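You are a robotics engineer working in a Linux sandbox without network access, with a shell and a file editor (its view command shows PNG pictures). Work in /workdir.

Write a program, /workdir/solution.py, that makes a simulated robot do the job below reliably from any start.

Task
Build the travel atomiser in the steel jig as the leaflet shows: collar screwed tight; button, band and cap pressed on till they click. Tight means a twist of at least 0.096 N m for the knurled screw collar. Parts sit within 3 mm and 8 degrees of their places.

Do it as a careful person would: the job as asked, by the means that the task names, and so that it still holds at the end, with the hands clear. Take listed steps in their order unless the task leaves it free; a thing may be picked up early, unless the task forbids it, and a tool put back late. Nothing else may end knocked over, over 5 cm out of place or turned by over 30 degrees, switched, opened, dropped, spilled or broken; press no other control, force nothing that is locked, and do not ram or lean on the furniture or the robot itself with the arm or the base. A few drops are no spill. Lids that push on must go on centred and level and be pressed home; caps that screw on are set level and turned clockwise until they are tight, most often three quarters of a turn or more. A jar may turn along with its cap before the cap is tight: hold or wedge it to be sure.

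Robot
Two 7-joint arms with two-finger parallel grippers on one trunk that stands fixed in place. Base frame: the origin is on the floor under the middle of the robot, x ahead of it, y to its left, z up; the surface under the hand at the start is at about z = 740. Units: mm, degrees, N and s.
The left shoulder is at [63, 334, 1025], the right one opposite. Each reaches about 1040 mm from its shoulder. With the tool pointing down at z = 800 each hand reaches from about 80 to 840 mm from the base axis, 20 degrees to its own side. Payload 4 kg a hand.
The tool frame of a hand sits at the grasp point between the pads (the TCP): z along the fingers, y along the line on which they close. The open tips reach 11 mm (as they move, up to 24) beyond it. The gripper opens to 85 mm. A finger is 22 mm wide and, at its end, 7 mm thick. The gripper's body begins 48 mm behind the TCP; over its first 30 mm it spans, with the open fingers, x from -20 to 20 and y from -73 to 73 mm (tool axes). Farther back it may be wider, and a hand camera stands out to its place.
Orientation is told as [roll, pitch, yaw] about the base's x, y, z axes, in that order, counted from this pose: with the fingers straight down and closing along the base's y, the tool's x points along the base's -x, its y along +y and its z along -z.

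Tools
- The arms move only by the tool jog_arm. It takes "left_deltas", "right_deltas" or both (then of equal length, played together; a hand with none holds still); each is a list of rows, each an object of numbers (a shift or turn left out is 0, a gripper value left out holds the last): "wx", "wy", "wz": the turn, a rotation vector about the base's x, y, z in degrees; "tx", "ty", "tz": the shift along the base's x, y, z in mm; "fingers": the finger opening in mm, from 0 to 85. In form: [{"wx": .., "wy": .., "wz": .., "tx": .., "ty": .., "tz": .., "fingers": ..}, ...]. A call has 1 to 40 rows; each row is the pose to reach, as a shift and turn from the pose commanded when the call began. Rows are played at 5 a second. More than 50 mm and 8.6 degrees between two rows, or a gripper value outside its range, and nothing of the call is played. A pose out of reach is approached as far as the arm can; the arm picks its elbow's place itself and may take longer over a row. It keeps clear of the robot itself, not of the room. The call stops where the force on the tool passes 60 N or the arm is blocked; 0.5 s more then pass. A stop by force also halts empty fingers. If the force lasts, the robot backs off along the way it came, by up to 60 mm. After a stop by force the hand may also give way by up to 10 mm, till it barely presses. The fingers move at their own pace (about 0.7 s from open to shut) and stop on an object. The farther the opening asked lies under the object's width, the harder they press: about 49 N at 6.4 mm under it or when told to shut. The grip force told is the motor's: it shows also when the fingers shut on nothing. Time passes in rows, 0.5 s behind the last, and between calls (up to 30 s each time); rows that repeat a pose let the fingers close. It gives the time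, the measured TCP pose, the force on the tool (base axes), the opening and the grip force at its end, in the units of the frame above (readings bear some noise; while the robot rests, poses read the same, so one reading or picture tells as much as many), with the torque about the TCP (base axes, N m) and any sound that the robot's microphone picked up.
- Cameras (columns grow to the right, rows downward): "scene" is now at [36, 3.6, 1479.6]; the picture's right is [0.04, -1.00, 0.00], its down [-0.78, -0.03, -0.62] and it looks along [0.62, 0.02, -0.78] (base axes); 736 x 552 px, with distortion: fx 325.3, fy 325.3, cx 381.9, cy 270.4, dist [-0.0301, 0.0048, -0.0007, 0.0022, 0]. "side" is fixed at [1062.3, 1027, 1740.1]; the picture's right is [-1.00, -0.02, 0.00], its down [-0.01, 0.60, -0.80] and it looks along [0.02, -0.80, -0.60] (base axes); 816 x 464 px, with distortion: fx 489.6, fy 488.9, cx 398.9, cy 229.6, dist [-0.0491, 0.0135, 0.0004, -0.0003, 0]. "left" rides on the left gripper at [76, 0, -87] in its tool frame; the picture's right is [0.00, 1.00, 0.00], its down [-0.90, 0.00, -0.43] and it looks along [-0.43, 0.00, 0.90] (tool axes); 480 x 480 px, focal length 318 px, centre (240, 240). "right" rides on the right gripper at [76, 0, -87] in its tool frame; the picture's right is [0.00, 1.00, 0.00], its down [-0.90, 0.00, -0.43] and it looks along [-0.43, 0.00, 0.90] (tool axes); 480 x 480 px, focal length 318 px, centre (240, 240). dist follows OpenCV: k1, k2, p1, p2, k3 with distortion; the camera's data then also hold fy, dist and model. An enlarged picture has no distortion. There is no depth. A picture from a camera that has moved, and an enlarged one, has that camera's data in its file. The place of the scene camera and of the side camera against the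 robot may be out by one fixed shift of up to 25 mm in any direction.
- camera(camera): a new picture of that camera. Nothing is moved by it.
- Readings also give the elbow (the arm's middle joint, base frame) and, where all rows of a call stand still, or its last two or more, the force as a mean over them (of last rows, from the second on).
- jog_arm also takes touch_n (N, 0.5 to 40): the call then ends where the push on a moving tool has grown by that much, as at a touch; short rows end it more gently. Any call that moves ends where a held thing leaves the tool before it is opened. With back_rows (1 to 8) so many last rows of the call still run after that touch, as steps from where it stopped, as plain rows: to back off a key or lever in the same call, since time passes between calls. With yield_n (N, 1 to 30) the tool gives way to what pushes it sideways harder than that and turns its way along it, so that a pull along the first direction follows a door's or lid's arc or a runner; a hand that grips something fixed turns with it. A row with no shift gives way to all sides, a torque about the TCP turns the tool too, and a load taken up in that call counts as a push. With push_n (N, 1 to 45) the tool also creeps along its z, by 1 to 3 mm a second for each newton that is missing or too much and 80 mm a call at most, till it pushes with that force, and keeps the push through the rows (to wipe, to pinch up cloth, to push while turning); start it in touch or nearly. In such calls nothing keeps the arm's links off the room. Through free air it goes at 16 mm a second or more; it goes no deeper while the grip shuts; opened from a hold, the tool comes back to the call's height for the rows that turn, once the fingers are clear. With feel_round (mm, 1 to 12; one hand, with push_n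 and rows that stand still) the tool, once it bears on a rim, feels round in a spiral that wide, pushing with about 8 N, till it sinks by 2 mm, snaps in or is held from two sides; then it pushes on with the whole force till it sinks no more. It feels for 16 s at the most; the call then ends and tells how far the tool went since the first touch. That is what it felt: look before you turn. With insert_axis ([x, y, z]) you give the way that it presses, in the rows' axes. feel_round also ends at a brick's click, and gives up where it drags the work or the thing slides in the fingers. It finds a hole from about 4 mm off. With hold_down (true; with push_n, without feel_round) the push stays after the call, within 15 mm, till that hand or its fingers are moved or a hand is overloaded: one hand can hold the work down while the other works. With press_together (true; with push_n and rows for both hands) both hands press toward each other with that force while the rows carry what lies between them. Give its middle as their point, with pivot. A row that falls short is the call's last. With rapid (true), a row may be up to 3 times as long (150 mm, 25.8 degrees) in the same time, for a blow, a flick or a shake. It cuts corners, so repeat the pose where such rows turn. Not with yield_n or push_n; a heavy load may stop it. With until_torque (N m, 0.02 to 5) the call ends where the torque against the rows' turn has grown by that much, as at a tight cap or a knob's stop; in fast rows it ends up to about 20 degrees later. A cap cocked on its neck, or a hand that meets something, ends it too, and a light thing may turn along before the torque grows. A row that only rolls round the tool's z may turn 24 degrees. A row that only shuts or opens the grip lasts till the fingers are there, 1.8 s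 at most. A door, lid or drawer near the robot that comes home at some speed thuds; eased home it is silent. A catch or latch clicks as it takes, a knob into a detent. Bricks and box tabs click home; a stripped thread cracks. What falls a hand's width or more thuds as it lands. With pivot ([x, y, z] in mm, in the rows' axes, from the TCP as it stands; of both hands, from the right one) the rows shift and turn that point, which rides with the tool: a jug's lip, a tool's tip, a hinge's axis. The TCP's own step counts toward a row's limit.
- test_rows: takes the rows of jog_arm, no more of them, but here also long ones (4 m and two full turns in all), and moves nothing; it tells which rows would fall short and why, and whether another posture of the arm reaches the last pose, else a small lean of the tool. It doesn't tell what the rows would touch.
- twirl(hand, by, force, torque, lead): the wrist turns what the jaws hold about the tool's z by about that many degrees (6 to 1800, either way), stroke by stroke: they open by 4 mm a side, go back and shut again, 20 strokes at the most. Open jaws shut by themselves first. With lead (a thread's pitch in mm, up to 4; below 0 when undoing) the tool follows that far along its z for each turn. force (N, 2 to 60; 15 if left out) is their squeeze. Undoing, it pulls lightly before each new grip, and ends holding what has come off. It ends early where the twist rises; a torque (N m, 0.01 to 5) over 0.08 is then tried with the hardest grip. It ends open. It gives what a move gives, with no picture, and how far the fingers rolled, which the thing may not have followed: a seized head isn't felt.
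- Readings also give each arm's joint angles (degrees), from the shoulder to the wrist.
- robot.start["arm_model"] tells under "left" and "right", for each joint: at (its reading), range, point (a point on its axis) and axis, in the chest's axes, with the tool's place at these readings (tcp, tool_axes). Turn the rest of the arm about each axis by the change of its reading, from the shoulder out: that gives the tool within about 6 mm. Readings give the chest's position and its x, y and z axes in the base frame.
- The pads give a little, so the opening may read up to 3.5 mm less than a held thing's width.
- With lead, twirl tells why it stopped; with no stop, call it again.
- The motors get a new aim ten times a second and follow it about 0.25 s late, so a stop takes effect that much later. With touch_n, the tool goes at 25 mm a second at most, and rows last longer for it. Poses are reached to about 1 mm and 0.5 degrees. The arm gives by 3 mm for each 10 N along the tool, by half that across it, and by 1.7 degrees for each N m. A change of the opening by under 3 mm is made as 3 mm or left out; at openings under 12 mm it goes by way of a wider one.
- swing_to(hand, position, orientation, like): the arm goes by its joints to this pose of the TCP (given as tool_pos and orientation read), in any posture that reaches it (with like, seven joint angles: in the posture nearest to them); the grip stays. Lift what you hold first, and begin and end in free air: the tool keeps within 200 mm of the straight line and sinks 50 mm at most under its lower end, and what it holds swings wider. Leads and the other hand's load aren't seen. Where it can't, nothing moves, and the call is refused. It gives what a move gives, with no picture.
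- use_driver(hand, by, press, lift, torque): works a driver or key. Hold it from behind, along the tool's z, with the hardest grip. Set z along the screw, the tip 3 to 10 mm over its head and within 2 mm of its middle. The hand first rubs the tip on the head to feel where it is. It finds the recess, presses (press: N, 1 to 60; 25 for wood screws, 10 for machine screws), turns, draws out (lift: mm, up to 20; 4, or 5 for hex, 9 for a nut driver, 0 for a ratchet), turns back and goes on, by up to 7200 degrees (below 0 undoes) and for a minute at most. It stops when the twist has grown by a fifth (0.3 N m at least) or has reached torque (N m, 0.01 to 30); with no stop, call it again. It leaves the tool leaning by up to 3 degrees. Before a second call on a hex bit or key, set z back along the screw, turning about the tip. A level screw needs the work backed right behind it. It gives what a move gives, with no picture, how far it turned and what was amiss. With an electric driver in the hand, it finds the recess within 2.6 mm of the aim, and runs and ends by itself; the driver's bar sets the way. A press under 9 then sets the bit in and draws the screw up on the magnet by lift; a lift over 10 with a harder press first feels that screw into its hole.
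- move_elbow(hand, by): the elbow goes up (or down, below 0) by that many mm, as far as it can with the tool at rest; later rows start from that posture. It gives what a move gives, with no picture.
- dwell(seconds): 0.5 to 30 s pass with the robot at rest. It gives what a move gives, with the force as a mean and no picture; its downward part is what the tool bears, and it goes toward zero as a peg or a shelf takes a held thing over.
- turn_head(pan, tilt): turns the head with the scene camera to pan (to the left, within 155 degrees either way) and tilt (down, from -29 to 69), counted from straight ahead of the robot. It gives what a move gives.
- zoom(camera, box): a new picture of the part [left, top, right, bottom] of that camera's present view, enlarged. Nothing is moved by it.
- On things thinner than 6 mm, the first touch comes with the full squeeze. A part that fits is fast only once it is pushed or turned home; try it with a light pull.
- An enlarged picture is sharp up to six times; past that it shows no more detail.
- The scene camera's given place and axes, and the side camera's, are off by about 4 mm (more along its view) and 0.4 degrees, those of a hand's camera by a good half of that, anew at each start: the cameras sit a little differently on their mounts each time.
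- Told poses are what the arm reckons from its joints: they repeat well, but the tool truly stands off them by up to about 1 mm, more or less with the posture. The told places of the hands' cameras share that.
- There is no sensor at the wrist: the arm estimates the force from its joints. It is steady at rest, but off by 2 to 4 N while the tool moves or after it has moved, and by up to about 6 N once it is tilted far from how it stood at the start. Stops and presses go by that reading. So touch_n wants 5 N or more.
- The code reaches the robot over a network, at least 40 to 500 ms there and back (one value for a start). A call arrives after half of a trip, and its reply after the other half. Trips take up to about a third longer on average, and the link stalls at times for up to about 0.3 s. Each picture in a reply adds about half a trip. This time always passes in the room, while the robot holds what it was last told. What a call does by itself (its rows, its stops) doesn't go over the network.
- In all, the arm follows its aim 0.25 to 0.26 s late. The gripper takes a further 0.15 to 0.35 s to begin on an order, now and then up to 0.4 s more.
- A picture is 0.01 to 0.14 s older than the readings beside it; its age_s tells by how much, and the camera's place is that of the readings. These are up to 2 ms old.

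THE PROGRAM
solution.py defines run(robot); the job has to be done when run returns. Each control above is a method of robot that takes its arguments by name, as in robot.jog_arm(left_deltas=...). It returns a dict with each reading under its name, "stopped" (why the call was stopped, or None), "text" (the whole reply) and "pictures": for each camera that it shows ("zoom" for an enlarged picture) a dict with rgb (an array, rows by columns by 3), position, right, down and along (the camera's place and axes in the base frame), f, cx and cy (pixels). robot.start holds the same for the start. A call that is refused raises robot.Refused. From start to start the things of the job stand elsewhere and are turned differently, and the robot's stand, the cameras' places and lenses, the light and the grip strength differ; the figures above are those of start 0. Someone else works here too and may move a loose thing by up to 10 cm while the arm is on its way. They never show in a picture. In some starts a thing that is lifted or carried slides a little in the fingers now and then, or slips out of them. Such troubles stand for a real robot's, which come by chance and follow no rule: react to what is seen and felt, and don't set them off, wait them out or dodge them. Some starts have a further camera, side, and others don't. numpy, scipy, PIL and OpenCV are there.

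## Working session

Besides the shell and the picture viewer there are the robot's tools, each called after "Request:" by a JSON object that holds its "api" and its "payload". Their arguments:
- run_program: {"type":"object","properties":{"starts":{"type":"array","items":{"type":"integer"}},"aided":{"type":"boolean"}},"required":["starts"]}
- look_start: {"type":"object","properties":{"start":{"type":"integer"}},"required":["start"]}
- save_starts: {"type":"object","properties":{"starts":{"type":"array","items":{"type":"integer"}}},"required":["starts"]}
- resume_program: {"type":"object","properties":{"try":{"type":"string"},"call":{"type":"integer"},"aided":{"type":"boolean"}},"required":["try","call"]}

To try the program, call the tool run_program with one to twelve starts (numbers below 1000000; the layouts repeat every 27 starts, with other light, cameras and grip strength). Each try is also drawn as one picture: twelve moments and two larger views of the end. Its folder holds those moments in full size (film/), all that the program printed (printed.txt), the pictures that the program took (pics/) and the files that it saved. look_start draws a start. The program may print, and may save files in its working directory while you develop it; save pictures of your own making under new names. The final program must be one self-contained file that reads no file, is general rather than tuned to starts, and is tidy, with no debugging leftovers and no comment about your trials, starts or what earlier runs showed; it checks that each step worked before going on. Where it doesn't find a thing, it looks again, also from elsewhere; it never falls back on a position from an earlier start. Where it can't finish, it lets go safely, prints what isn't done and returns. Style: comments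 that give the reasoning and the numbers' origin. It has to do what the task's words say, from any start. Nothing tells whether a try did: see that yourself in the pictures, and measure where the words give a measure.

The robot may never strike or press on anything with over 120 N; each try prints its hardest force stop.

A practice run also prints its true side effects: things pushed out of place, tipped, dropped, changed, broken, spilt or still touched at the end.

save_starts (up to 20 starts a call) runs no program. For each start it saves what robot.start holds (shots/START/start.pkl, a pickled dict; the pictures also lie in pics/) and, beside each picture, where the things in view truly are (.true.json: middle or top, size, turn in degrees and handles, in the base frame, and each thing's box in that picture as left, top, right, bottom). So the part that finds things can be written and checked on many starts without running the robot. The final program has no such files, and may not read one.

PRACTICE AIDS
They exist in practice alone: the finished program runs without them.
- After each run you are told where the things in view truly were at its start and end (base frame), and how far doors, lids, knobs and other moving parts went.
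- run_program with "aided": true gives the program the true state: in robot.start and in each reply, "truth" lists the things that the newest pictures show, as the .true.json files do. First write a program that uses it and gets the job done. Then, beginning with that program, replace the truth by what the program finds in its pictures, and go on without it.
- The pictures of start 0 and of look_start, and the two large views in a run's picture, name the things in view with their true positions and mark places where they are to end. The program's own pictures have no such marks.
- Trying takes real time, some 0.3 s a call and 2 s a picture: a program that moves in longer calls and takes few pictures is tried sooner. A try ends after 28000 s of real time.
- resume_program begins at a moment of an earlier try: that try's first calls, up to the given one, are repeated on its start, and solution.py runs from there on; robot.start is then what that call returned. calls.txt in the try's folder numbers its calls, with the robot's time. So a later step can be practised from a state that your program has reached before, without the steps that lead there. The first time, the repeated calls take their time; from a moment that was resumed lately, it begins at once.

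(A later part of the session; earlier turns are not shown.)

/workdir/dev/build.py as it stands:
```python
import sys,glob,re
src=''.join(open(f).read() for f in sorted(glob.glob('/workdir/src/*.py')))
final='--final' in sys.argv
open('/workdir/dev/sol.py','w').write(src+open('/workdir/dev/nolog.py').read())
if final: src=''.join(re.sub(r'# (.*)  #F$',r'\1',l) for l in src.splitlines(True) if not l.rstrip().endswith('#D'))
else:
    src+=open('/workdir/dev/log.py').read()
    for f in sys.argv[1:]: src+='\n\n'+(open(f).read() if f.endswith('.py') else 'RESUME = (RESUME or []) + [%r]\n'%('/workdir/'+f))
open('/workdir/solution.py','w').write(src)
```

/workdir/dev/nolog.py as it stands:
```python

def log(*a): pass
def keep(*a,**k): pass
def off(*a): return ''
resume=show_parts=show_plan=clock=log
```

View /workdir/runs/048_start118/film.png

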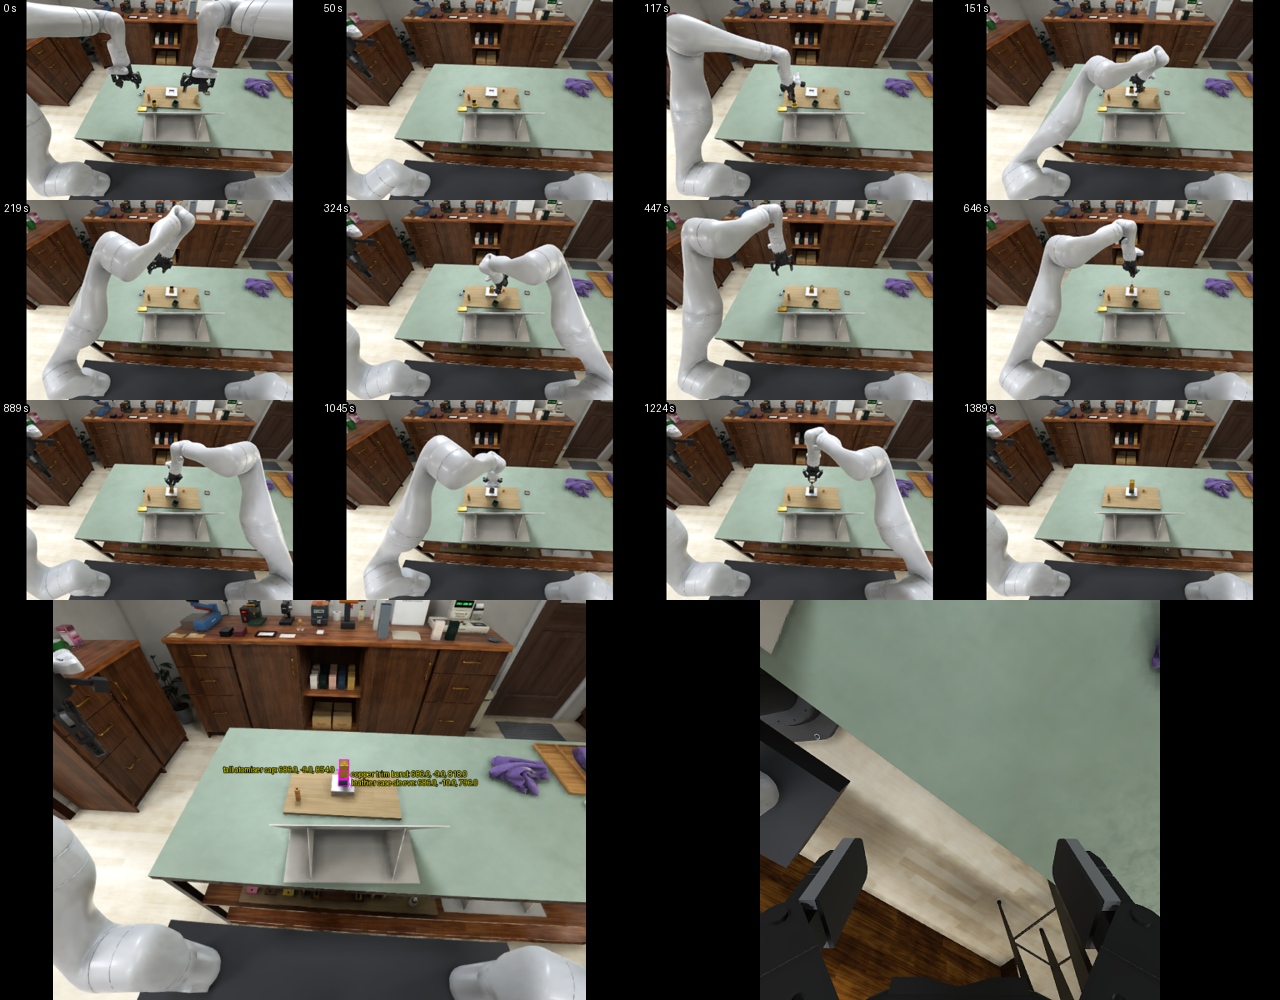

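```bash
cd /workdir && cp -r src src_ctx11 && python dev/build.py --final && python -m py_compile solution.py && wc -l solution.py && awk 'length>120{print FILENAME": "FNR": "length}' solution.py; python -m pyflakes solution.py 2>&1 | head; grep -n "log(\|keep(\|open(\|#D\|#F\|truth\|pickle" solution.py; sed -n 1,375p solution.py
```

```text
2192 solution.py
python3.13: No module named pyflakes
709:        gx, gy = (cv2.Sobel(np.log(self.light), cv2.CV_32F, *order, scale=1 / 8) for order in ((1, 0), (0, 1)))
"""Builds the travel atomiser in its steel jig.

The leaflet's order is: case, vial, neck seal, pump, collar, button, sleeve, band, cap.

Every part is a square or round body with a known profile. It is found by matching the
profile's edges in the hand cameras' pictures, since the metal mirrors its surroundings and
the vial is glass. For each part a hand and a grasp are chosen that suit both the way it lies
and its place in the jig. Over the jig the part is measured in the fingers, set in under a
force limit, pressed or screwed home, and looked at again.

Units are mm, degrees and N. A pose is a 4 x 4 matrix. A part's own frame has its origin in the
middle of its foot and z along its axis, upward as it sits in the finished atomiser.
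"""
from collections import defaultdict, namedtuple
from copy import copy
from functools import cache, cached_property, partial
from itertools import permutations, product
from types import SimpleNamespace

import cv2
import numpy as np
from scipy import sparse
from scipy.spatial.transform import Rotation

X, Y, Z = np.eye(3)
inv = np.linalg.inv
norm = np.linalg.norm


class Trouble(Exception):
    """A step did not work out; the text says what was seen or felt."""


# ---------------------------------------------------------------------------------------------
# Poses
# ---------------------------------------------------------------------------------------------

def frame(R=np.eye(3), p=(0.0, 0.0, 0.0)):
    """The pose, or stack of poses, with axes R and origin p."""
    R, p = np.asarray(R, float), np.asarray(p, float)
    T = np.zeros(np.broadcast_shapes(R.shape[:-2], p.shape[:-1]) + (4, 4))
    T[..., :3, :3], T[..., :3, 3], T[..., 3, 3] = R, p, 1.0
    return T


def shift(p):
    return frame(p=p)


def turn(vector):
    """Rotation matrices for rotation vectors in degrees."""
    vector = np.asarray(vector, float)
    flat = Rotation.from_rotvec(vector.reshape(-1, 3), degrees=True).as_matrix()
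    return flat.reshape(vector.shape + (3,))


def spin(degrees):
    """Poses that only turn about z."""
    return frame(turn(np.multiply.outer(degrees, Z)))


def turn_between(A, B):
    """The rotation vector, in base axes, that takes pose A's axes to pose B's."""
    return Rotation.from_matrix(B[:3, :3] @ A[:3, :3].T).as_rotvec(degrees=True)


def swing(a, b):
    """The shortest rotation vector from direction a to direction b."""
    axis = np.cross(a, b)
    return unit(axis) * np.degrees(np.arctan2(norm(axis, axis=-1), (a * b).sum(-1)))[..., None]


def turned(T, vector, pivot):
    """Pose T turned about a point."""
    return shift(pivot) @ frame(turn(vector)) @ shift(-np.asarray(pivot)) @ T


def place(T, points):
    """Points of a pose's (or of each pose's) own frame, in the outer frame."""
    if T.ndim == 2:
        return points @ T[:3, :3].T + T[:3, 3]
    return points @ np.swapaxes(T[..., :3, :3], -1, -2) + T[..., None, :3, 3]


def unit(v):
    return v / np.maximum(norm(v, axis=-1, keepdims=True), 1e-9)


def angle(a, b):
    return np.degrees(np.arccos(np.clip((unit(a) * unit(b)).sum(-1), -1, 1)))


def wrap(degrees, period=360.0):
    return (degrees + period / 2) % period - period / 2


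def heading(T):
    return np.degrees(np.arctan2(T[1, 0], T[0, 0]))


def grid(*axes):
    """All combinations of the axes' values, one to a row."""
    return np.stack(np.meshgrid(*axes, indexing="ij"), -1).reshape(-1, len(axes)).astype(float)


def in_batches(function, items, size=300):
    """A function's values for many items, taken a few at a time to spare memory."""
    return np.concatenate([function(items[i:i + size]) for i in range(0, len(items), size)])


def box_distance(points, low, high):
    """Signed distance from points to a box along the axes."""
    d = np.maximum(np.subtract(low, points), np.subtract(points, high))
    return norm(np.maximum(d, 0), axis=-1) + np.minimum(d.max(-1), 0)


# ---------------------------------------------------------------------------------------------
# Shapes
# ---------------------------------------------------------------------------------------------

def sphere(count):
    """Directions spread evenly over the sphere (a Fibonacci spiral)."""
    z = 1 - (2 * np.arange(count) + 1) / count
    round_z = np.arange(count) * np.pi * (3 - np.sqrt(5))
    return np.stack([np.sqrt(1 - z * z) * np.cos(round_z), np.sqrt(1 - z * z) * np.sin(round_z), z], 1)


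class Wires:
    """A shape known only by straight edges, with points along them every `step` mm."""

    SIDES = sphere(600)     # 8 degrees apart
    colour = None           # if given, a test for the pixels that its edges must border on

    def __init__(self, segments, step):
        points, ways = [], []
        for a, b in np.asarray(segments, float):
            n = max(2, round(norm(b - a) / step))
            points.append(a + np.outer((np.arange(n) + 0.5) / n, b - a))
            ways.append(np.tile(unit(b - a), (n, 1)))
        self.points, self.ways = np.vstack(points), np.vstack(ways)
        self.weights = np.full(len(self.points), float(step))
        self.middle = self.points.mean(0)

    def in_sight(self, eye):
        return np.ones(len(self.points), bool)

    def hides(self, points, eye):
        return np.zeros(len(points), bool)

    @cached_property
    def aspects(self):
        """From each side: the points in sight and their weights, padded to one length."""
        weights = np.array([self.in_sight(self.middle + 250 * side) * norm(np.cross(self.ways, side), axis=1)
                            for side in self.SIDES]) * self.weights
        order = np.argsort(-weights, axis=1)[:, :(weights > 0).sum(1).max()]
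        return order, np.take_along_axis(weights, order, 1)


def outline(corners):
    return [(corners[i - 1], corners[i]) for i in range(len(corners))]


class Piece:
    """A profile of (half width, height) corners, swept round z as a square or as a circle.

    A third number in a corner is how surely its edge shows in a picture (1 if left out).
    """

    CELL, LOW, HIGH, WIDE = 0.1, -70.0, 100.0, 60.0     # the distance table; all pieces fit in it

    def __init__(self, square, profile, glass=False):
        self.square, self.glass = square, glass
        self.profile = np.array([(*corner, 1.0)[:3] for corner in profile], float)
        polygon = self.profile[:, :2] - [0, self.LOW]
        polygon[polygon[:, 0] == 0, 0] = -1             # the axis is no surface
        solid = np.zeros((round((self.HIGH - self.LOW) / self.CELL), round(self.WIDE / self.CELL)), np.uint8)
        cv2.fillPoly(solid, [np.round(polygon / self.CELL).astype(np.int32)], 1)
        outside = cv2.distanceTransform(1 - solid, cv2.DIST_L2, cv2.DIST_MASK_PRECISE)
        inside = cv2.distanceTransform(solid, cv2.DIST_L2, cv2.DIST_MASK_PRECISE)
        self.table = np.round(10 * (outside - np.maximum(inside - 1, 0))).astype(np.int16)     # in tenths of a cell

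    def distance(self, points):
        x, y, z = points[..., 0], points[..., 1], points[..., 2]
        r = np.maximum(abs(x), abs(y)) if self.square else np.hypot(x, y)
        rc, zc = np.minimum(r, self.WIDE - 1), np.clip(z, self.LOW, self.HIGH - 1)
        near = self.table[((zc - self.LOW) / self.CELL + 0.5).astype(int), (rc / self.CELL + 0.5).astype(int)]
        return near * (self.CELL / 10) + np.maximum(r - rc, abs(z - zc))

    def edges(self, step, least_gap):
        """Rows of point, direction, weight (in mm of edge) and, for a round wall's outline, its normal."""
        rows, kept = [], []

        def line(a, b, weight, normal=(0, 0, 0)):
            n = max(1, round(norm(b - a) / step))
            for s in (np.arange(n) + 0.5) / n:
                rows.append([*(a + s * (b - a)), *unit(b - a), weight * norm(b - a) / n, *normal])

        quarters = turn(np.outer([0, 90, 180, 270], Z))
        for (r, z, weight), (r2, z2, weight2) in zip(self.profile, np.roll(self.profile, -1, 0)):
            if r == 0:
                continue
            if weight and all(np.hypot(r - a, z - b) >= least_gap for a, b in kept):
                kept.append((r, z))
                if self.square:
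                    for R in quarters:
                        line(R @ [r, -r, z], R @ [r, r, z], weight)
                else:
                    n = max(8, round(2 * np.pi * r / step))
                    for R in turn(np.outer(np.arange(n) * 360 / n, Z)):
                        rows.append([*(R @ [r, 0, z]), *R[:, 1], weight * 2 * np.pi * r / n, 0, 0, 0])
            if r == r2 and abs(z2 - z) > 2.5 and weight * weight2:
                if self.square:     # corners inside a tube are dim
                    for R in quarters:
                        line(R @ [r, r, z], R @ [r, r, z2], min(weight, weight2) * (1 if z2 > z else 0.3))
                elif z2 > z:
                    for R in turn(np.outer(np.arange(0, 360, Solid.FACET), Z)):
                        line(R @ [r, 0, z], R @ [r, 0, z2], min(weight, weight2), R[:, 0])
        return rows


class Solid(Wires):
    """Pieces on one axis, with points along their edges every `step` mm."""

    FACET = 10.0    # a round wall's outline is taken from lines this many degrees apart

    def __init__(self, pieces, step, least_gap=0.0):
        self.pieces = pieces
        self.square = any(piece.square for piece in pieces)
        rows = np.array([row for piece in pieces for row in piece.edges(step, least_gap)])
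        self.points, self.ways, self.weights, self.normals = rows[:, :3], rows[:, 3:6], rows[:, 6], rows[:, 7:]
        corners = np.vstack([piece.profile for piece in pieces])
        self.foot, self.top, self.half = corners[:, 1].min(), corners[:, 1].max(), corners[:, 0].max()
        self.middle = Z * (self.foot + self.top) / 2
        self.hull = self.points[~self.normals.any(1)]
        self.radius = norm(self.hull - self.middle, axis=1).max()

    def distance(self, points):
        return np.min([piece.distance(points) for piece in self.pieces], 0)

    def encloses(self, points):
        """Which points lie well inside the solid's outer bounds, be it hollow there or not."""
        r = abs(points[:, :2]).max(1) if self.square else norm(points[:, :2], axis=1)
        return (r < self.half - 2) & (points[:, 2] > self.foot + 2) & (points[:, 2] < self.top - 2)

    def hides(self, points, eye):
        """Which points this solid hides from the eye (both in its own frame)."""
        ray = unit(eye - points)
        nearest = ((self.middle - points) * ray).sum(1)
        close = np.flatnonzero(norm(points + ray * nearest[:, None] - self.middle, axis=1) < self.radius + 1)
        first = np.maximum(nearest[close] - self.radius, 0.4)
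        # Steps of 1.2 mm cannot pass through the thinnest wall (2.5 mm) unnoticed.
        along = first[:, None] + np.arange(0, 2 * self.radius, 1.2)
        samples = points[close, None] + along[..., None] * ray[close, None]
        hidden = np.zeros(len(points), bool)
        for piece in self.pieces:
            if not piece.glass:
                hidden[close] |= (piece.distance(samples) < -0.12).any(1)
        return hidden

    def in_sight(self, eye):
        """Which edge points show from the eye (in the solid's own frame)."""
        level_ray = unit((eye - self.points) * [1, 1, 0])
        shown = abs((level_ray * self.normals).sum(1)) <= np.sin(np.radians(self.FACET / 2))
        shown[shown] = ~self.hides(self.points[shown], eye)
        return shown


class Group(Wires):
    """The edges that some solids, each at its pose, show to one eye. They are matched as one body."""

    def __init__(self, things, eye):
        rows = np.vstack([np.c_[place(at, solid.points), solid.ways @ at[:3, :3].T, solid.weights]
                          [solid.in_sight(place(inv(at), eye))] for solid, at in things])
        for solid, at in things:
            rows = rows[~solid.hides(place(inv(at), rows[:, :3]), place(inv(at), eye))]
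        self.points, self.ways, self.weights = rows[:, :3], rows[:, 3:6], rows[:, 6]
        self.middle = things[0][1][:3, 3]


# ---------------------------------------------------------------------------------------------
# The things of the job. Their sizes were measured in enlarged hand-camera pictures.
# ---------------------------------------------------------------------------------------------

def square(*profile, glass=False):
    return Piece(True, profile, glass)


def round_(*profile, glass=False):
    return Piece(False, profile, glass)


def is_red(rgb):
    """The seal has about three times as much red as green; wood, brass and copper have 1.8 at most."""
    return rgb[..., 0] > 2 * rgb[..., 1:].max(-1) + 5


def is_black(rgb):
    """The button has 0.1 to 0.35 of the brightness of a picture's light things."""
    return rgb.max(-1) < 0.4 * np.percentile(rgb.max(-1), 90)


class Part:
    """One part: its shape, where the pads may take it, and how it goes into the atomiser.

    wall:    half width, lower end and upper end of the wall that the pads take
    seat:    height of its foot over the jig's foot once it is home
    proud:   how much higher it comes to rest before it is pressed or screwed home
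    slide:   how far it slides down to that rest, from the last rim on which it can catch
    guide:   the part that it must be centred on (the jig if there is none)
    squeeze: how far under its width the jaws are told to close; 6.4 mm is the full 49 N
    colour:  for a part that is too small for its shape to be proof enough
    """

    def __init__(self, name, pieces, wall, seat, slide, guide=None, proud=0.0, squeeze=6.0, colour=None,
                 either_way_up=False):
        self.name, self.wall, self.width, self.squeeze = name, wall[1:], 2 * wall[0], squeeze
        self.seat, self.slide, self.guide, self.proud, self.either_way_up = seat, slide, guide, proud, either_way_up
        size = max(np.ptp(piece.profile[:, 1]) + 2 * piece.profile[:, 0].max() for piece in pieces)
        self.solid = Solid(pieces, step=np.clip(size / 30, 1.0, 2.5))
        self.sketch = Solid(pieces, step=np.clip(size / 14, 2.5, 5.0), least_gap=2.2)   # for searching
        self.solid.colour = self.sketch.colour = colour
        self.upside_down = turned(np.eye(4), 180 * Y, self.solid.middle)
        self.spins = spin(np.arange(0, 360, 90 if self.solid.square else 15))
        self.twins = np.vstack([self.spins, self.spins @ self.upside_down]) if either_way_up else self.spins


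CASE = Part("case", [square((0, 0), (17.2, 0), (17.2, 20), (14.75, 20, 0.5), (14.75, 61.7), (13.4, 61.7),
                            (12.2, 60.4), (12.2, 4, 0), (0, 4))],
            wall=(14.75, 20, 61.7), seat=8.0, slide=15.0)
VIAL = Part("vial", [square((0, 0), (11.6, 0), (11.6, 69.6), (0, 69.6), glass=True),
                     round_((8, 69.6, 0.5), (8, 79.6), (5.8, 79.6, 0.5), (5.8, 69.6, 0), glass=True),
                     square((0, 4), (9, 4), (9, 58), (0, 58))],     # the scent in it
            wall=(11.6, 0, 69.6), seat=12.0, slide=57.0, guide=CASE, squeeze=4.0)
SEAL = Part("neck seal", [round_((8, 5), (8, 10), (4.25, 10), (2.7, 8.5), (2.7, 0, 0.5), (5.3, 0), (5.3, 5, 0.5))],
            wall=(8.0, 5, 10), seat=87.0, slide=5.0, guide=VIAL, colour=is_red)
PUMP = Part("pump", [round_((0, 0), (2, 0), (2, 58, 0.5), (8, 58), (8, 61), (6, 61, 0.5), (6, 72), (5, 73),
                            (2.25, 73, 0.5), (2.25, 78.6), (0, 78.6))],
            wall=(6.0, 61, 72), seat=39.0, slide=48.0, guide=SEAL)
COLLAR = Part("collar", [round_((11.6, 0), (11.6, 18), (6.9, 18), (6.9, 15.5, 0.3), (8.8, 15.5, 0), (8.8, 0))],
              wall=(11.6, 0, 18), seat=85.2, proud=6.0, slide=5.0, guide=PUMP)
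BUTTON = Part("button", [round_((7, 0), (7, 13), (6, 14), (0, 14), (0, 6), (2.8, 6, 0), (2.8, 0))],
              wall=(7.0, 0, 13), seat=112.2, proud=2.0, slide=3.5, guide=PUMP, colour=is_black)
SLEEVE = Part("sleeve", [square((18.15, 0), (18.15, 32.5), (16.5, 32.5), (15.3, 31.3), (15.3, 1.2), (16.5, 0))],
              wall=(18.15, 0, 32.5), seat=28.0, slide=41.0, guide=CASE, squeeze=4.0, either_way_up=True)
BAND = Part("band", [square((18.5, 0), (18.5, 9.2), (16.5, 9.2), (15.3, 8), (15.3, 1.2), (16.5, 0))],
            wall=(18.5, 0, 9.2), seat=60.7, proud=1.8, slide=7.0, guide=CASE, either_way_up=True)
CAP = Part("cap", [square((17.1, 0), (17.1, 58.4), (16.8, 58.5, 0), (16.8, 62.6), (0, 62.6), (0, 59.6),
                          (12.4, 59.6, 0), (12.4, 1.6), (14, 0))],
           wall=(17.1, 0, 62.6), seat=70.3, proud=1.7, slide=9.5, guide=VIAL)
PUMP_TUBE, THREAD_PITCH = 58.0, 2.0
PARTS = [CASE, VIAL, SEAL, PUMP, COLLAR, BUTTON, SLEEVE, BAND, CAP]     # in the leaflet's order

JIG_PIECES = [square((0, 0), (45, 0, 0.3), (45, 23.2), (19.9, 23.2), (17.9, 21.1), (17.9, 8, 0.3), (0, 8))]
JIG = Solid(JIG_PIECES, step=3.0)
JIG_SKETCH = Solid(JIG_PIECES, step=6.0, least_gap=3.0)

# The board's frame lies in the middle of its top, with y along it and x from the leaflet toward
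# the jig. The jig and the wooden posts that hold the seal and the pump are fixed to it.
BOARD_HALF, BOARD_THICK = np.array([110.0, 220.0]), 12.0
JIG_ON_BOARD = shift((30, 0, 0))
CORNERS = np.array([(1, 1, 0), (-1, 1, 0), (-1, -1, 0), (1, -1, 0)])
BOARD = Wires(outline(CORNERS * [*BOARD_HALF, 0] - 2.2 * Z)     # its edges are rounded, and show that much lower
              + outline(place(JIG_ON_BOARD, CORNERS * 44.8 + 23.1 * Z)), step=5.0)
POSTS = {SEAL: (Solid([round_((12.2, 0), (12.2, 11), (6, 11, 0), (6, 0, 0))], step=2.0), shift((60, -100, 0)), 7.0),
         PUMP: (Solid([round_((10, 0), (10, 62), (3, 62, 0), (3, 0, 0))], step=2.5), shift((-45, 170, 0)), 4.0)}
# Each: the post, its place on the board, and how high over the board its part's foot hangs.
# The seal's post is taken 1 mm lower than it is, as the pads may rest on it to get all of the rim.

# The leaflet is an A3 sheet on a stand, leaning back. Its frame lies on the table under the
# middle of its lower edge, with x out of its face and y along that edge.
LEAFLET_HALF, LEAFLET_HIGH, LEAFLET_DEEP, LEAFLET_FOOT = 210.0, 266.0, 196.0, 6.5 * Z
LEAFLET_OUT, _, LEAFLET_UP = turn(-30 * Y).T
LEAFLET = Wires(outline([LEAFLET_FOOT + LEAFLET_HALF * side * Y + up * LEAFLET_UP
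                         for side, up in ((1, 0), (-1, 0), (-1, 297), (1, 297))]), step=8.0)
```

```bash
cd /workdir && cat src/d_views.py
```

```text
# ---------------------------------------------------------------------------------------------
# Pictures, and matching shapes to their edges
# ---------------------------------------------------------------------------------------------

Fit = namedtuple("Fit", "pose share in_sight")
BINS = 8    # edge directions are told apart in steps of 180 / BINS degrees


class View:
    """A hand camera's picture. What the hand covers is left out, unless `with_hand` is set."""

    def __init__(self, picture, arm, with_hand=False):
        # The camera's place is reckoned from the tool's, since that is what the arm is steered by.
        # The place that comes with the picture differs from it by up to 2 mm.
        self.tool, self.told = arm.pose, arm.pose @ HAND_CAMERA
        self.arm, self.width, self.with_hand = arm, arm.width, with_hand
        self.f, self.rgb = picture["f"], np.ascontiguousarray(picture["rgb"])
        self.centre = np.array([picture["cx"], picture["cy"]]) - 0.5    # pixel middles are whole numbers
        self.size = np.array(self.rgb.shape[1::-1])
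        # Edges are judged against the brightness round them, so that they count as much in the
        # shade as in the light. The 25 that is added keeps the grain of dark faces down.
        self.light = cv2.GaussianBlur(self.rgb.astype(np.float32) + 25, (0, 0), 0.8)
        self.painted, self.spread = {}, {}

    @property
    def pose(self):
        return self.told @ self.arm.mount

    @property
    def eye(self):
        return self.pose[:3, 3]

    def pixel(self, points):
        q = place(inv(self.pose), points)
        return self.centre + self.f * q[..., :2] / np.maximum(q[..., 2:], 1.0)

    def scale(self, point):
        """Pixels to a mm at this point."""
        return self.f / max(place(inv(self.pose), point)[2], 1.0)

    def whole(self, pixels):
        """Rows and columns of the nearest pixels."""
        p = np.clip(pixels + 0.5, 0, self.size - 1).astype(int)
        return p[..., 1], p[..., 0]

    def shows(self, points):
        return self.free[self.whole(self.pixel(points))]

    def sample(self, image, pixels):
        """An image of this view's size, read at a two-dimensional array of pixel positions."""
        return cv2.remap(image, pixels.astype(np.float32), None, cv2.INTER_LINEAR, borderMode=cv2.BORDER_REPLICATE)

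    @cached_property
    def free(self):
        """The pixels that count: not those of the hand, nor of the picture's rim."""
        free = np.zeros(self.size[::-1], np.uint8)
        free[2:-2, 2:-2] = 1
        if not self.with_hand:
            for side in (-1, 1):
                finger = grid([-12, 12], side * (self.width / 2 + np.array([-0.7, 13])), [0, -48]) + tip(self.width) * Z
                cv2.fillConvexPoly(free, cv2.convexHull(self.pixel(place(self.tool, finger)).astype(np.int32)), 0)
            balls = hand_balls(self.width)[PAD_BALLS:]
            for ball in balls[(balls[:, 2] > -70) & (balls[:, 3] > 7)]:
                p = place(self.tool, ball[:3])
                cv2.circle(free, tuple(map(int, self.pixel(p))), int(1.2 * ball[3] * self.scale(p)), 0, -1)
        return free > 0

    @cached_property
    def counted(self):
        return self.free

    def besides(self, things, margin=1.0):
        """This view without the edges of known things, as they would bear out any shape laid along
        them. They are left out with a pixel and `margin` mm to each side."""
        known, counted, view = Group(things, self.eye), self.free.astype(np.uint8), copy(self)
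        shown = self.shows(known.points)
        for point, way in zip(known.points[shown], known.ways[shown]):
            ends = self.pixel(point + np.outer([-1.5, 1.5], way)).round().astype(int).tolist()
            cv2.line(counted, *ends, 0, int(2 + 2 * margin * self.scale(point)))
        view.counted, view.spread = counted > 0, {}
        return view

    @cached_property
    def edges(self):
        """Thin edges, from 0 to 100 by their strength, in one layer for each direction."""
        gx, gy = (cv2.Sobel(np.log(self.light), cv2.CV_32F, *order, scale=1 / 8) for order in ((1, 0), (0, 1)))
        xx, xy, yy = (cv2.GaussianBlur(p.mean(2), (0, 0), 0.6) for p in (gx * gx, gx * gy, gy * gy))
        power, across = np.hypot(xx - yy, 2 * xy), np.arctan2(2 * xy, xx - yy) / 2
        here = np.indices(power.shape)[::-1].transpose(1, 2, 0)
        step = np.stack([np.cos(across), np.sin(across)], -1)
        crest = (power >= self.sample(power, here + step)) & (power >= self.sample(power, here - step))
        # Half strength at 2.5 % a pixel: the wood's grain stays under that, the glass lies over it.
        strength = crest * power ** 2 / (power ** 2 + 0.025 ** 4)
        shares = (np.clip(2 - 1.6 * abs(wrap(across * BINS / np.pi - b, BINS)), 0, 1) for b in range(BINS))
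        return np.array([np.round(100 * strength * share).astype(np.uint8) for share in shares])

    def near(self, colour, pixels=2):
        """The pixels that close to one of this colour; with no colour, all."""
        if colour not in self.painted:
            self.painted[colour] = (colour(self.light - 25) if colour else np.ones(self.size[::-1])).astype(np.uint8)
        return cv2.dilate(self.painted[colour], np.ones((2 * pixels + 1,) * 2, np.uint8))

    def evidence(self, slack, colour):
        """For each direction and pixel: what speaks for an edge within `slack` pixels, or against one."""
        slack = int(np.clip(round(slack), 1, 14))
        if (slack, colour) not in self.spread:
            layers = []
            for edge in self.edges * (self.near(colour) * self.counted):
                layer = edge
                for d in range(1, slack + 1):
                    edge = cv2.dilate(edge, cv2.getStructuringElement((cv2.MORPH_RECT, cv2.MORPH_CROSS)[d % 2], (3, 3)))
                    layer = np.maximum(layer, cv2.convertScaleAbs(edge, alpha=1 - (d / (slack + 1)) ** 1.5))
                # Where edges crowd, as on the leaflet, finding one says less.
                crowd = cv2.blur(layer, (8 * slack + 9,) * 2)
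                layers.append(cv2.addWeighted(layer, 1, crowd, -0.5, -20, dtype=cv2.CV_8S))
            self.spread = dict([*self.spread.items()][-2:])     # only the latest are kept, to spare memory
            self.spread[slack, colour] = np.array(layers) * self.counted
        return self.spread[slack, colour]

    def draw(self, shape, poses):
        """For each pose, the shape's edge points in sight: pixels, direction layers and weights."""
        M = (inv(self.pose) @ poses).astype(np.float32)
        R, middle = M[:, :3, :3], place(M, shape.middle[None])
        order, weights = shape.aspects
        side = (-(middle @ R)[:, 0] @ shape.SIDES.T).argmax(1)
        q = place(M, shape.points[order[side]].astype(np.float32))
        way = shape.ways[order[side]].astype(np.float32) @ R.transpose(0, 2, 1)
        flat = q[..., :2] / np.maximum(q[..., 2:], 1.0)
        along = way[..., :2] - flat * way[..., 2:]
        layer = np.round(np.arctan2(along[..., 0], -along[..., 1]) * (BINS / np.pi)).astype(int) % BINS
        return self.centre + self.f * flat, layer, weights[side]


def look(arm, middle=None, radius=0.0, with_hand=False):
    """A new picture of the hand's camera, enlarged to the given ball if there is one."""
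    if middle is None:
        picture = arm.robot.camera(camera=arm.side)["pictures"][arm.side]
    else:
        x, y, depth = place(inv(arm.pose @ HAND_CAMERA @ arm.mount), middle)
        half = np.clip(HAND_F * radius / max(depth, 1), HAND_SIZE / 12, HAND_SIZE / 2)     # sharp up to six times
        pixel = np.clip(HAND_SIZE / 2 + HAND_F * np.array([x, y]) / max(depth, 1), half, HAND_SIZE - half)
        picture = arm.robot.zoom(camera=arm.side, box=np.r_[pixel - half, pixel + half].tolist())["pictures"]["zoom"]
    return View(picture, arm, with_hand)


def support(shape, poses, views, slack):
    """How well the pictures bear out each pose: mm of edge found within `slack` mm, less mm missed."""
    total = np.zeros(len(poses))
    for view in views:
        pixels, layer, weights = view.draw(shape, poses)
        evidence = view.evidence(slack * view.scale(place(poses[0], shape.middle)), shape.colour)
        total += (evidence[(layer, *view.whole(pixels))] * weights).sum(1) / 100
    return total


def sweep(shape, poses, shifts, views, slack):
    """The support of every pose under every shift.

    Over a few cm a shift only moves the shape's picture, so each pose is drawn once, and all
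    the sums make one product of a sparse matrix with a dense one.
    """
    total = np.zeros((len(poses), len(shifts)), np.float32)
    middle = place(poses, shape.middle[None]).mean((0, 1))
    for view in views:
        pixels, layer, weights = view.draw(shape, poses)
        moved = np.round(view.pixel(middle + shifts) - view.pixel(middle)).astype(int)
        rim = abs(moved).max() + 1
        evidence = view.evidence(slack * view.scale(middle), shape.colour)
        evidence = np.pad(evidence, ((0, 0), (2 * rim,) * 2, (2 * rim,) * 2))
        at = (np.clip(pixels + 0.5, -rim, view.size + rim - 1) + 2 * rim).astype(int)
        flat = np.ravel_multi_index((layer, at[..., 1], at[..., 0]), evidence.shape).ravel()
        cells, which = np.unique(flat, return_inverse=True)
        rows = np.arange(len(poses) + 1) * weights.shape[1]
        drawn = sparse.csr_matrix((weights.astype(np.float32).ravel() / 100, which, rows), (len(poses), len(cells)))
        total += in_batches(lambda steps: (drawn @ evidence.ravel()[cells[:, None] + steps].astype(np.float32)).T,
                            moved @ [1, evidence.shape[2]], 16).T
    return total


def nudged(poses, steps, pivot, axes=np.eye(3)):
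    """Poses shifted by steps[:3] and turned by steps[3:], along the given axes, about a point of their own."""
    at = place(poses, pivot[None])[..., 0, :]
    R = turn(steps[..., 3:] @ axes.T) @ poses[..., :3, :3]
    return frame(R, at + steps[..., :3] @ axes.T - R @ pivot)


def climb(shape, poses, views, play, slacks, axes=np.eye(3), penalty=None):
    """Moves each pose uphill in support, by random steps of about `play` that shrink with the slack."""
    chance = np.random.default_rng(0)
    for slack in slacks:
        for size in np.geomspace(1, 0.35, 5) * slack / slacks[0]:
            steps = chance.normal(size=(len(poses), 32, 6)) * (chance.random((len(poses), 32, 6)) < 0.6) * play * size
            steps[:, 0] = 0
            tried = nudged(poses[:, None], steps, shape.middle, axes)
            flat = tried.reshape(-1, 4, 4)
            score = (support(shape, flat, views, slack) - (penalty(flat) if penalty else 0)).reshape(len(poses), -1)
            poses = tried[np.arange(len(poses)), score.argmax(1)]
    order = np.argsort(-score.max(1))
    return poses[order], score.max(1)[order]


class Sighting:
    """A shape's edge points in one view, each paired with the nearest edge across it."""

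    def __init__(self, view, shape, pose, slack, others=()):
        points = place(pose, shape.points)
        keep = shape.in_sight(place(inv(pose), view.eye))
        pixels = view.pixel(points)
        keep &= view.shows(points)
        for solid, at in others:
            keep[keep] = ~solid.hides(place(inv(at), points[keep]), place(inv(at), view.eye))
        self.view, self.points, pixels = view, shape.points[keep], pixels[keep]
        self.scale, self.counted = view.scale(place(pose, shape.middle)), view.counted[view.whole(pixels)]
        ways = shape.ways[keep] @ pose[:3, :3].T
        along = unit(view.pixel(points[keep] + 0.1 * ways) - pixels)
        self.normals = along[:, ::-1] * [1, -1]
        self.lengths = shape.weights[keep] * norm(np.cross(ways, unit(view.eye - points[keep])), axis=1)
        if isinstance(shape, (Solid, Group)):
            # Edges that fall together in the picture, as those of a face seen edge-on, count
            # only once: a square of 3 mm holds no more than its diagonal.
            _, cell = np.unique(np.floor(pixels / (3 * self.scale)) @ [1, 1e4], return_inverse=True)
            self.lengths *= 4.2 / np.maximum(np.bincount(cell, self.lengths), 4.2)[cell]
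        self.found, self.strengths = pixels, np.zeros(len(pixels))
        if keep.any():
            self.pair(along, max(slack * self.scale, 0.8), view.near(shape.colour) * view.counted)

    def pair(self, along, slack, allowed):
        across = np.arange(-round(5 * slack) - 3, round(5 * slack) + 4) / 2
        lines = self.found[:, None] + across[:, None] * self.normals[:, None]
        profile = np.mean([self.view.sample(self.view.light, lines + d * along[:, None]) for d in (-2, -1, 0, 1, 2)], 0)
        slope = np.sqrt(((profile[:, 2:] - profile[:, :-2]) ** 2).mean(2))
        before, here, after, across = slope[:, :-2], slope[:, 1:-1], slope[:, 2:], across[2:-2]
        contrast = here / profile[:, 2:-2].mean(2)
        strength = (here > before) * (here >= after) * contrast ** 4 / (contrast ** 4 + 0.02 ** 4)
        strength *= allowed[self.view.whole(lines[:, 2:-2])]
        best = np.arange(len(here)), (strength * np.exp(-0.5 * (across / slack) ** 2)).argmax(1)
        crest = (before[best] - after[best]) / np.minimum(before[best] - 2 * here[best] + after[best], -1e-9) / 4
        self.found = self.found + (across[best[1]] + np.clip(crest, -0.25, 0.25))[:, None] * self.normals
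        self.strengths = strength[best]

    def misses(self, pose):
        """How far, in mm, the edges found lie from those of the shape at this pose."""
        return ((self.view.pixel(place(pose, self.points)) - self.found) * self.normals).sum(1) / self.scale

    def borne_out(self, pose):
        """mm of edge found within half a mm (or a pixel) of its place, and mm of edge in sight.
        What falls on the edge of a known thing gets the share that chance would give it."""
        near = abs(self.misses(pose)) < max(0.5, 1 / self.scale)
        return np.array([self.lengths @ np.where(self.counted, self.strengths * near, 0.35), self.lengths.sum()])


def least_misses(misses, weights, doubt, x, slack):
    """A robust Gauss-Newton step on the numbers x, each of which is expected within its doubt of 0."""
    r = misses(x)
    J = np.stack([misses(x + step) - r for step in 0.01 * np.eye(len(x))], 1) / 0.01
    step, prior = np.zeros(len(x)), 1 / np.maximum(doubt, 1e-3) ** 2
    for _ in range(6):
        w = weights / (1 + ((r + J @ step) / (0.5 * slack)) ** 2)
        step = -np.linalg.solve(J.T @ (J * w[:, None]) + np.diag(prior), J.T @ (w * r) + prior * x)
    return x + step


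def fit(shape, pose, views, doubt, slacks=(1.5, 1.0, 0.7, 0.5, 0.4), axes=np.eye(3), **sight):
    """The pose near the given one that fits the edges best, the share of its edges in sight
    that bear it out, and their length. `doubt` is how far off the given pose may be: in three
    shifts and three turns, along the given axes. Against that, each mm of edge weighs as one
    reading that is good to a mm."""
    def at(x):
        return nudged(pose, x, shape.middle, axes)

    x = np.zeros(6)
    for slack in slacks:
        seen = [Sighting(view, shape, at(x), slack, **sight) for view in views]
        weights = np.concatenate([s.lengths * s.strengths for s in seen])
        x = least_misses(lambda x: np.concatenate([s.misses(at(x)) for s in seen]), weights, np.array(doubt), x, slack)
    found, in_sight = np.sum([s.borne_out(at(x)) for s in seen], 0)
    return Fit(at(x), found / max(in_sight, 30.0), in_sight)


def fit_about(shape, pose, views, doubt, **options):
    """The best of the fits that start from the given pose and from beside it. Two postures of
    the arms can disagree by 3 mm, which is enough to mistake one edge for the next."""
    steps = grid([0, -2.5, 2.5], [0, -2.5, 2.5], [0])
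    fits = [fit(shape, shift(step) @ pose, views, doubt, **options) for step in steps]
    return max(fits, key=lambda seen: seen.share + 0.02 * (seen is fits[0]))


def best_fit(part, pose, steps, views, doubt, axes=np.eye(3), others=()):
    """The best fit of a part, starting from the pose and from the likeliest of the given steps away from it."""
    tried = nudged(pose, steps, part.solid.middle, axes)
    likely = tried[np.argsort(-support(part.sketch, tried, views, 1.8))[:8]]
    likely = climb(part.sketch, likely, views, 0.6 * np.array(doubt), (1.8, 1.0), axes)[0][:3]
    fits = [fit(part.solid, guess, views, doubt, axes=axes, others=others) for guess in [pose, *likely]]
    ends = np.outer([part.solid.foot, part.solid.top], Z)

    def worth(seen):
        """Between near equals, the one whose ends lie within 3 mm of where they were expected is the likelier."""
        return seen.share + 0.1 / (1 + np.mean(norm(place(seen.pose, ends) - place(pose, ends), axis=1) ** 2) / 3 ** 2)

    return max(fits, key=worth)
```

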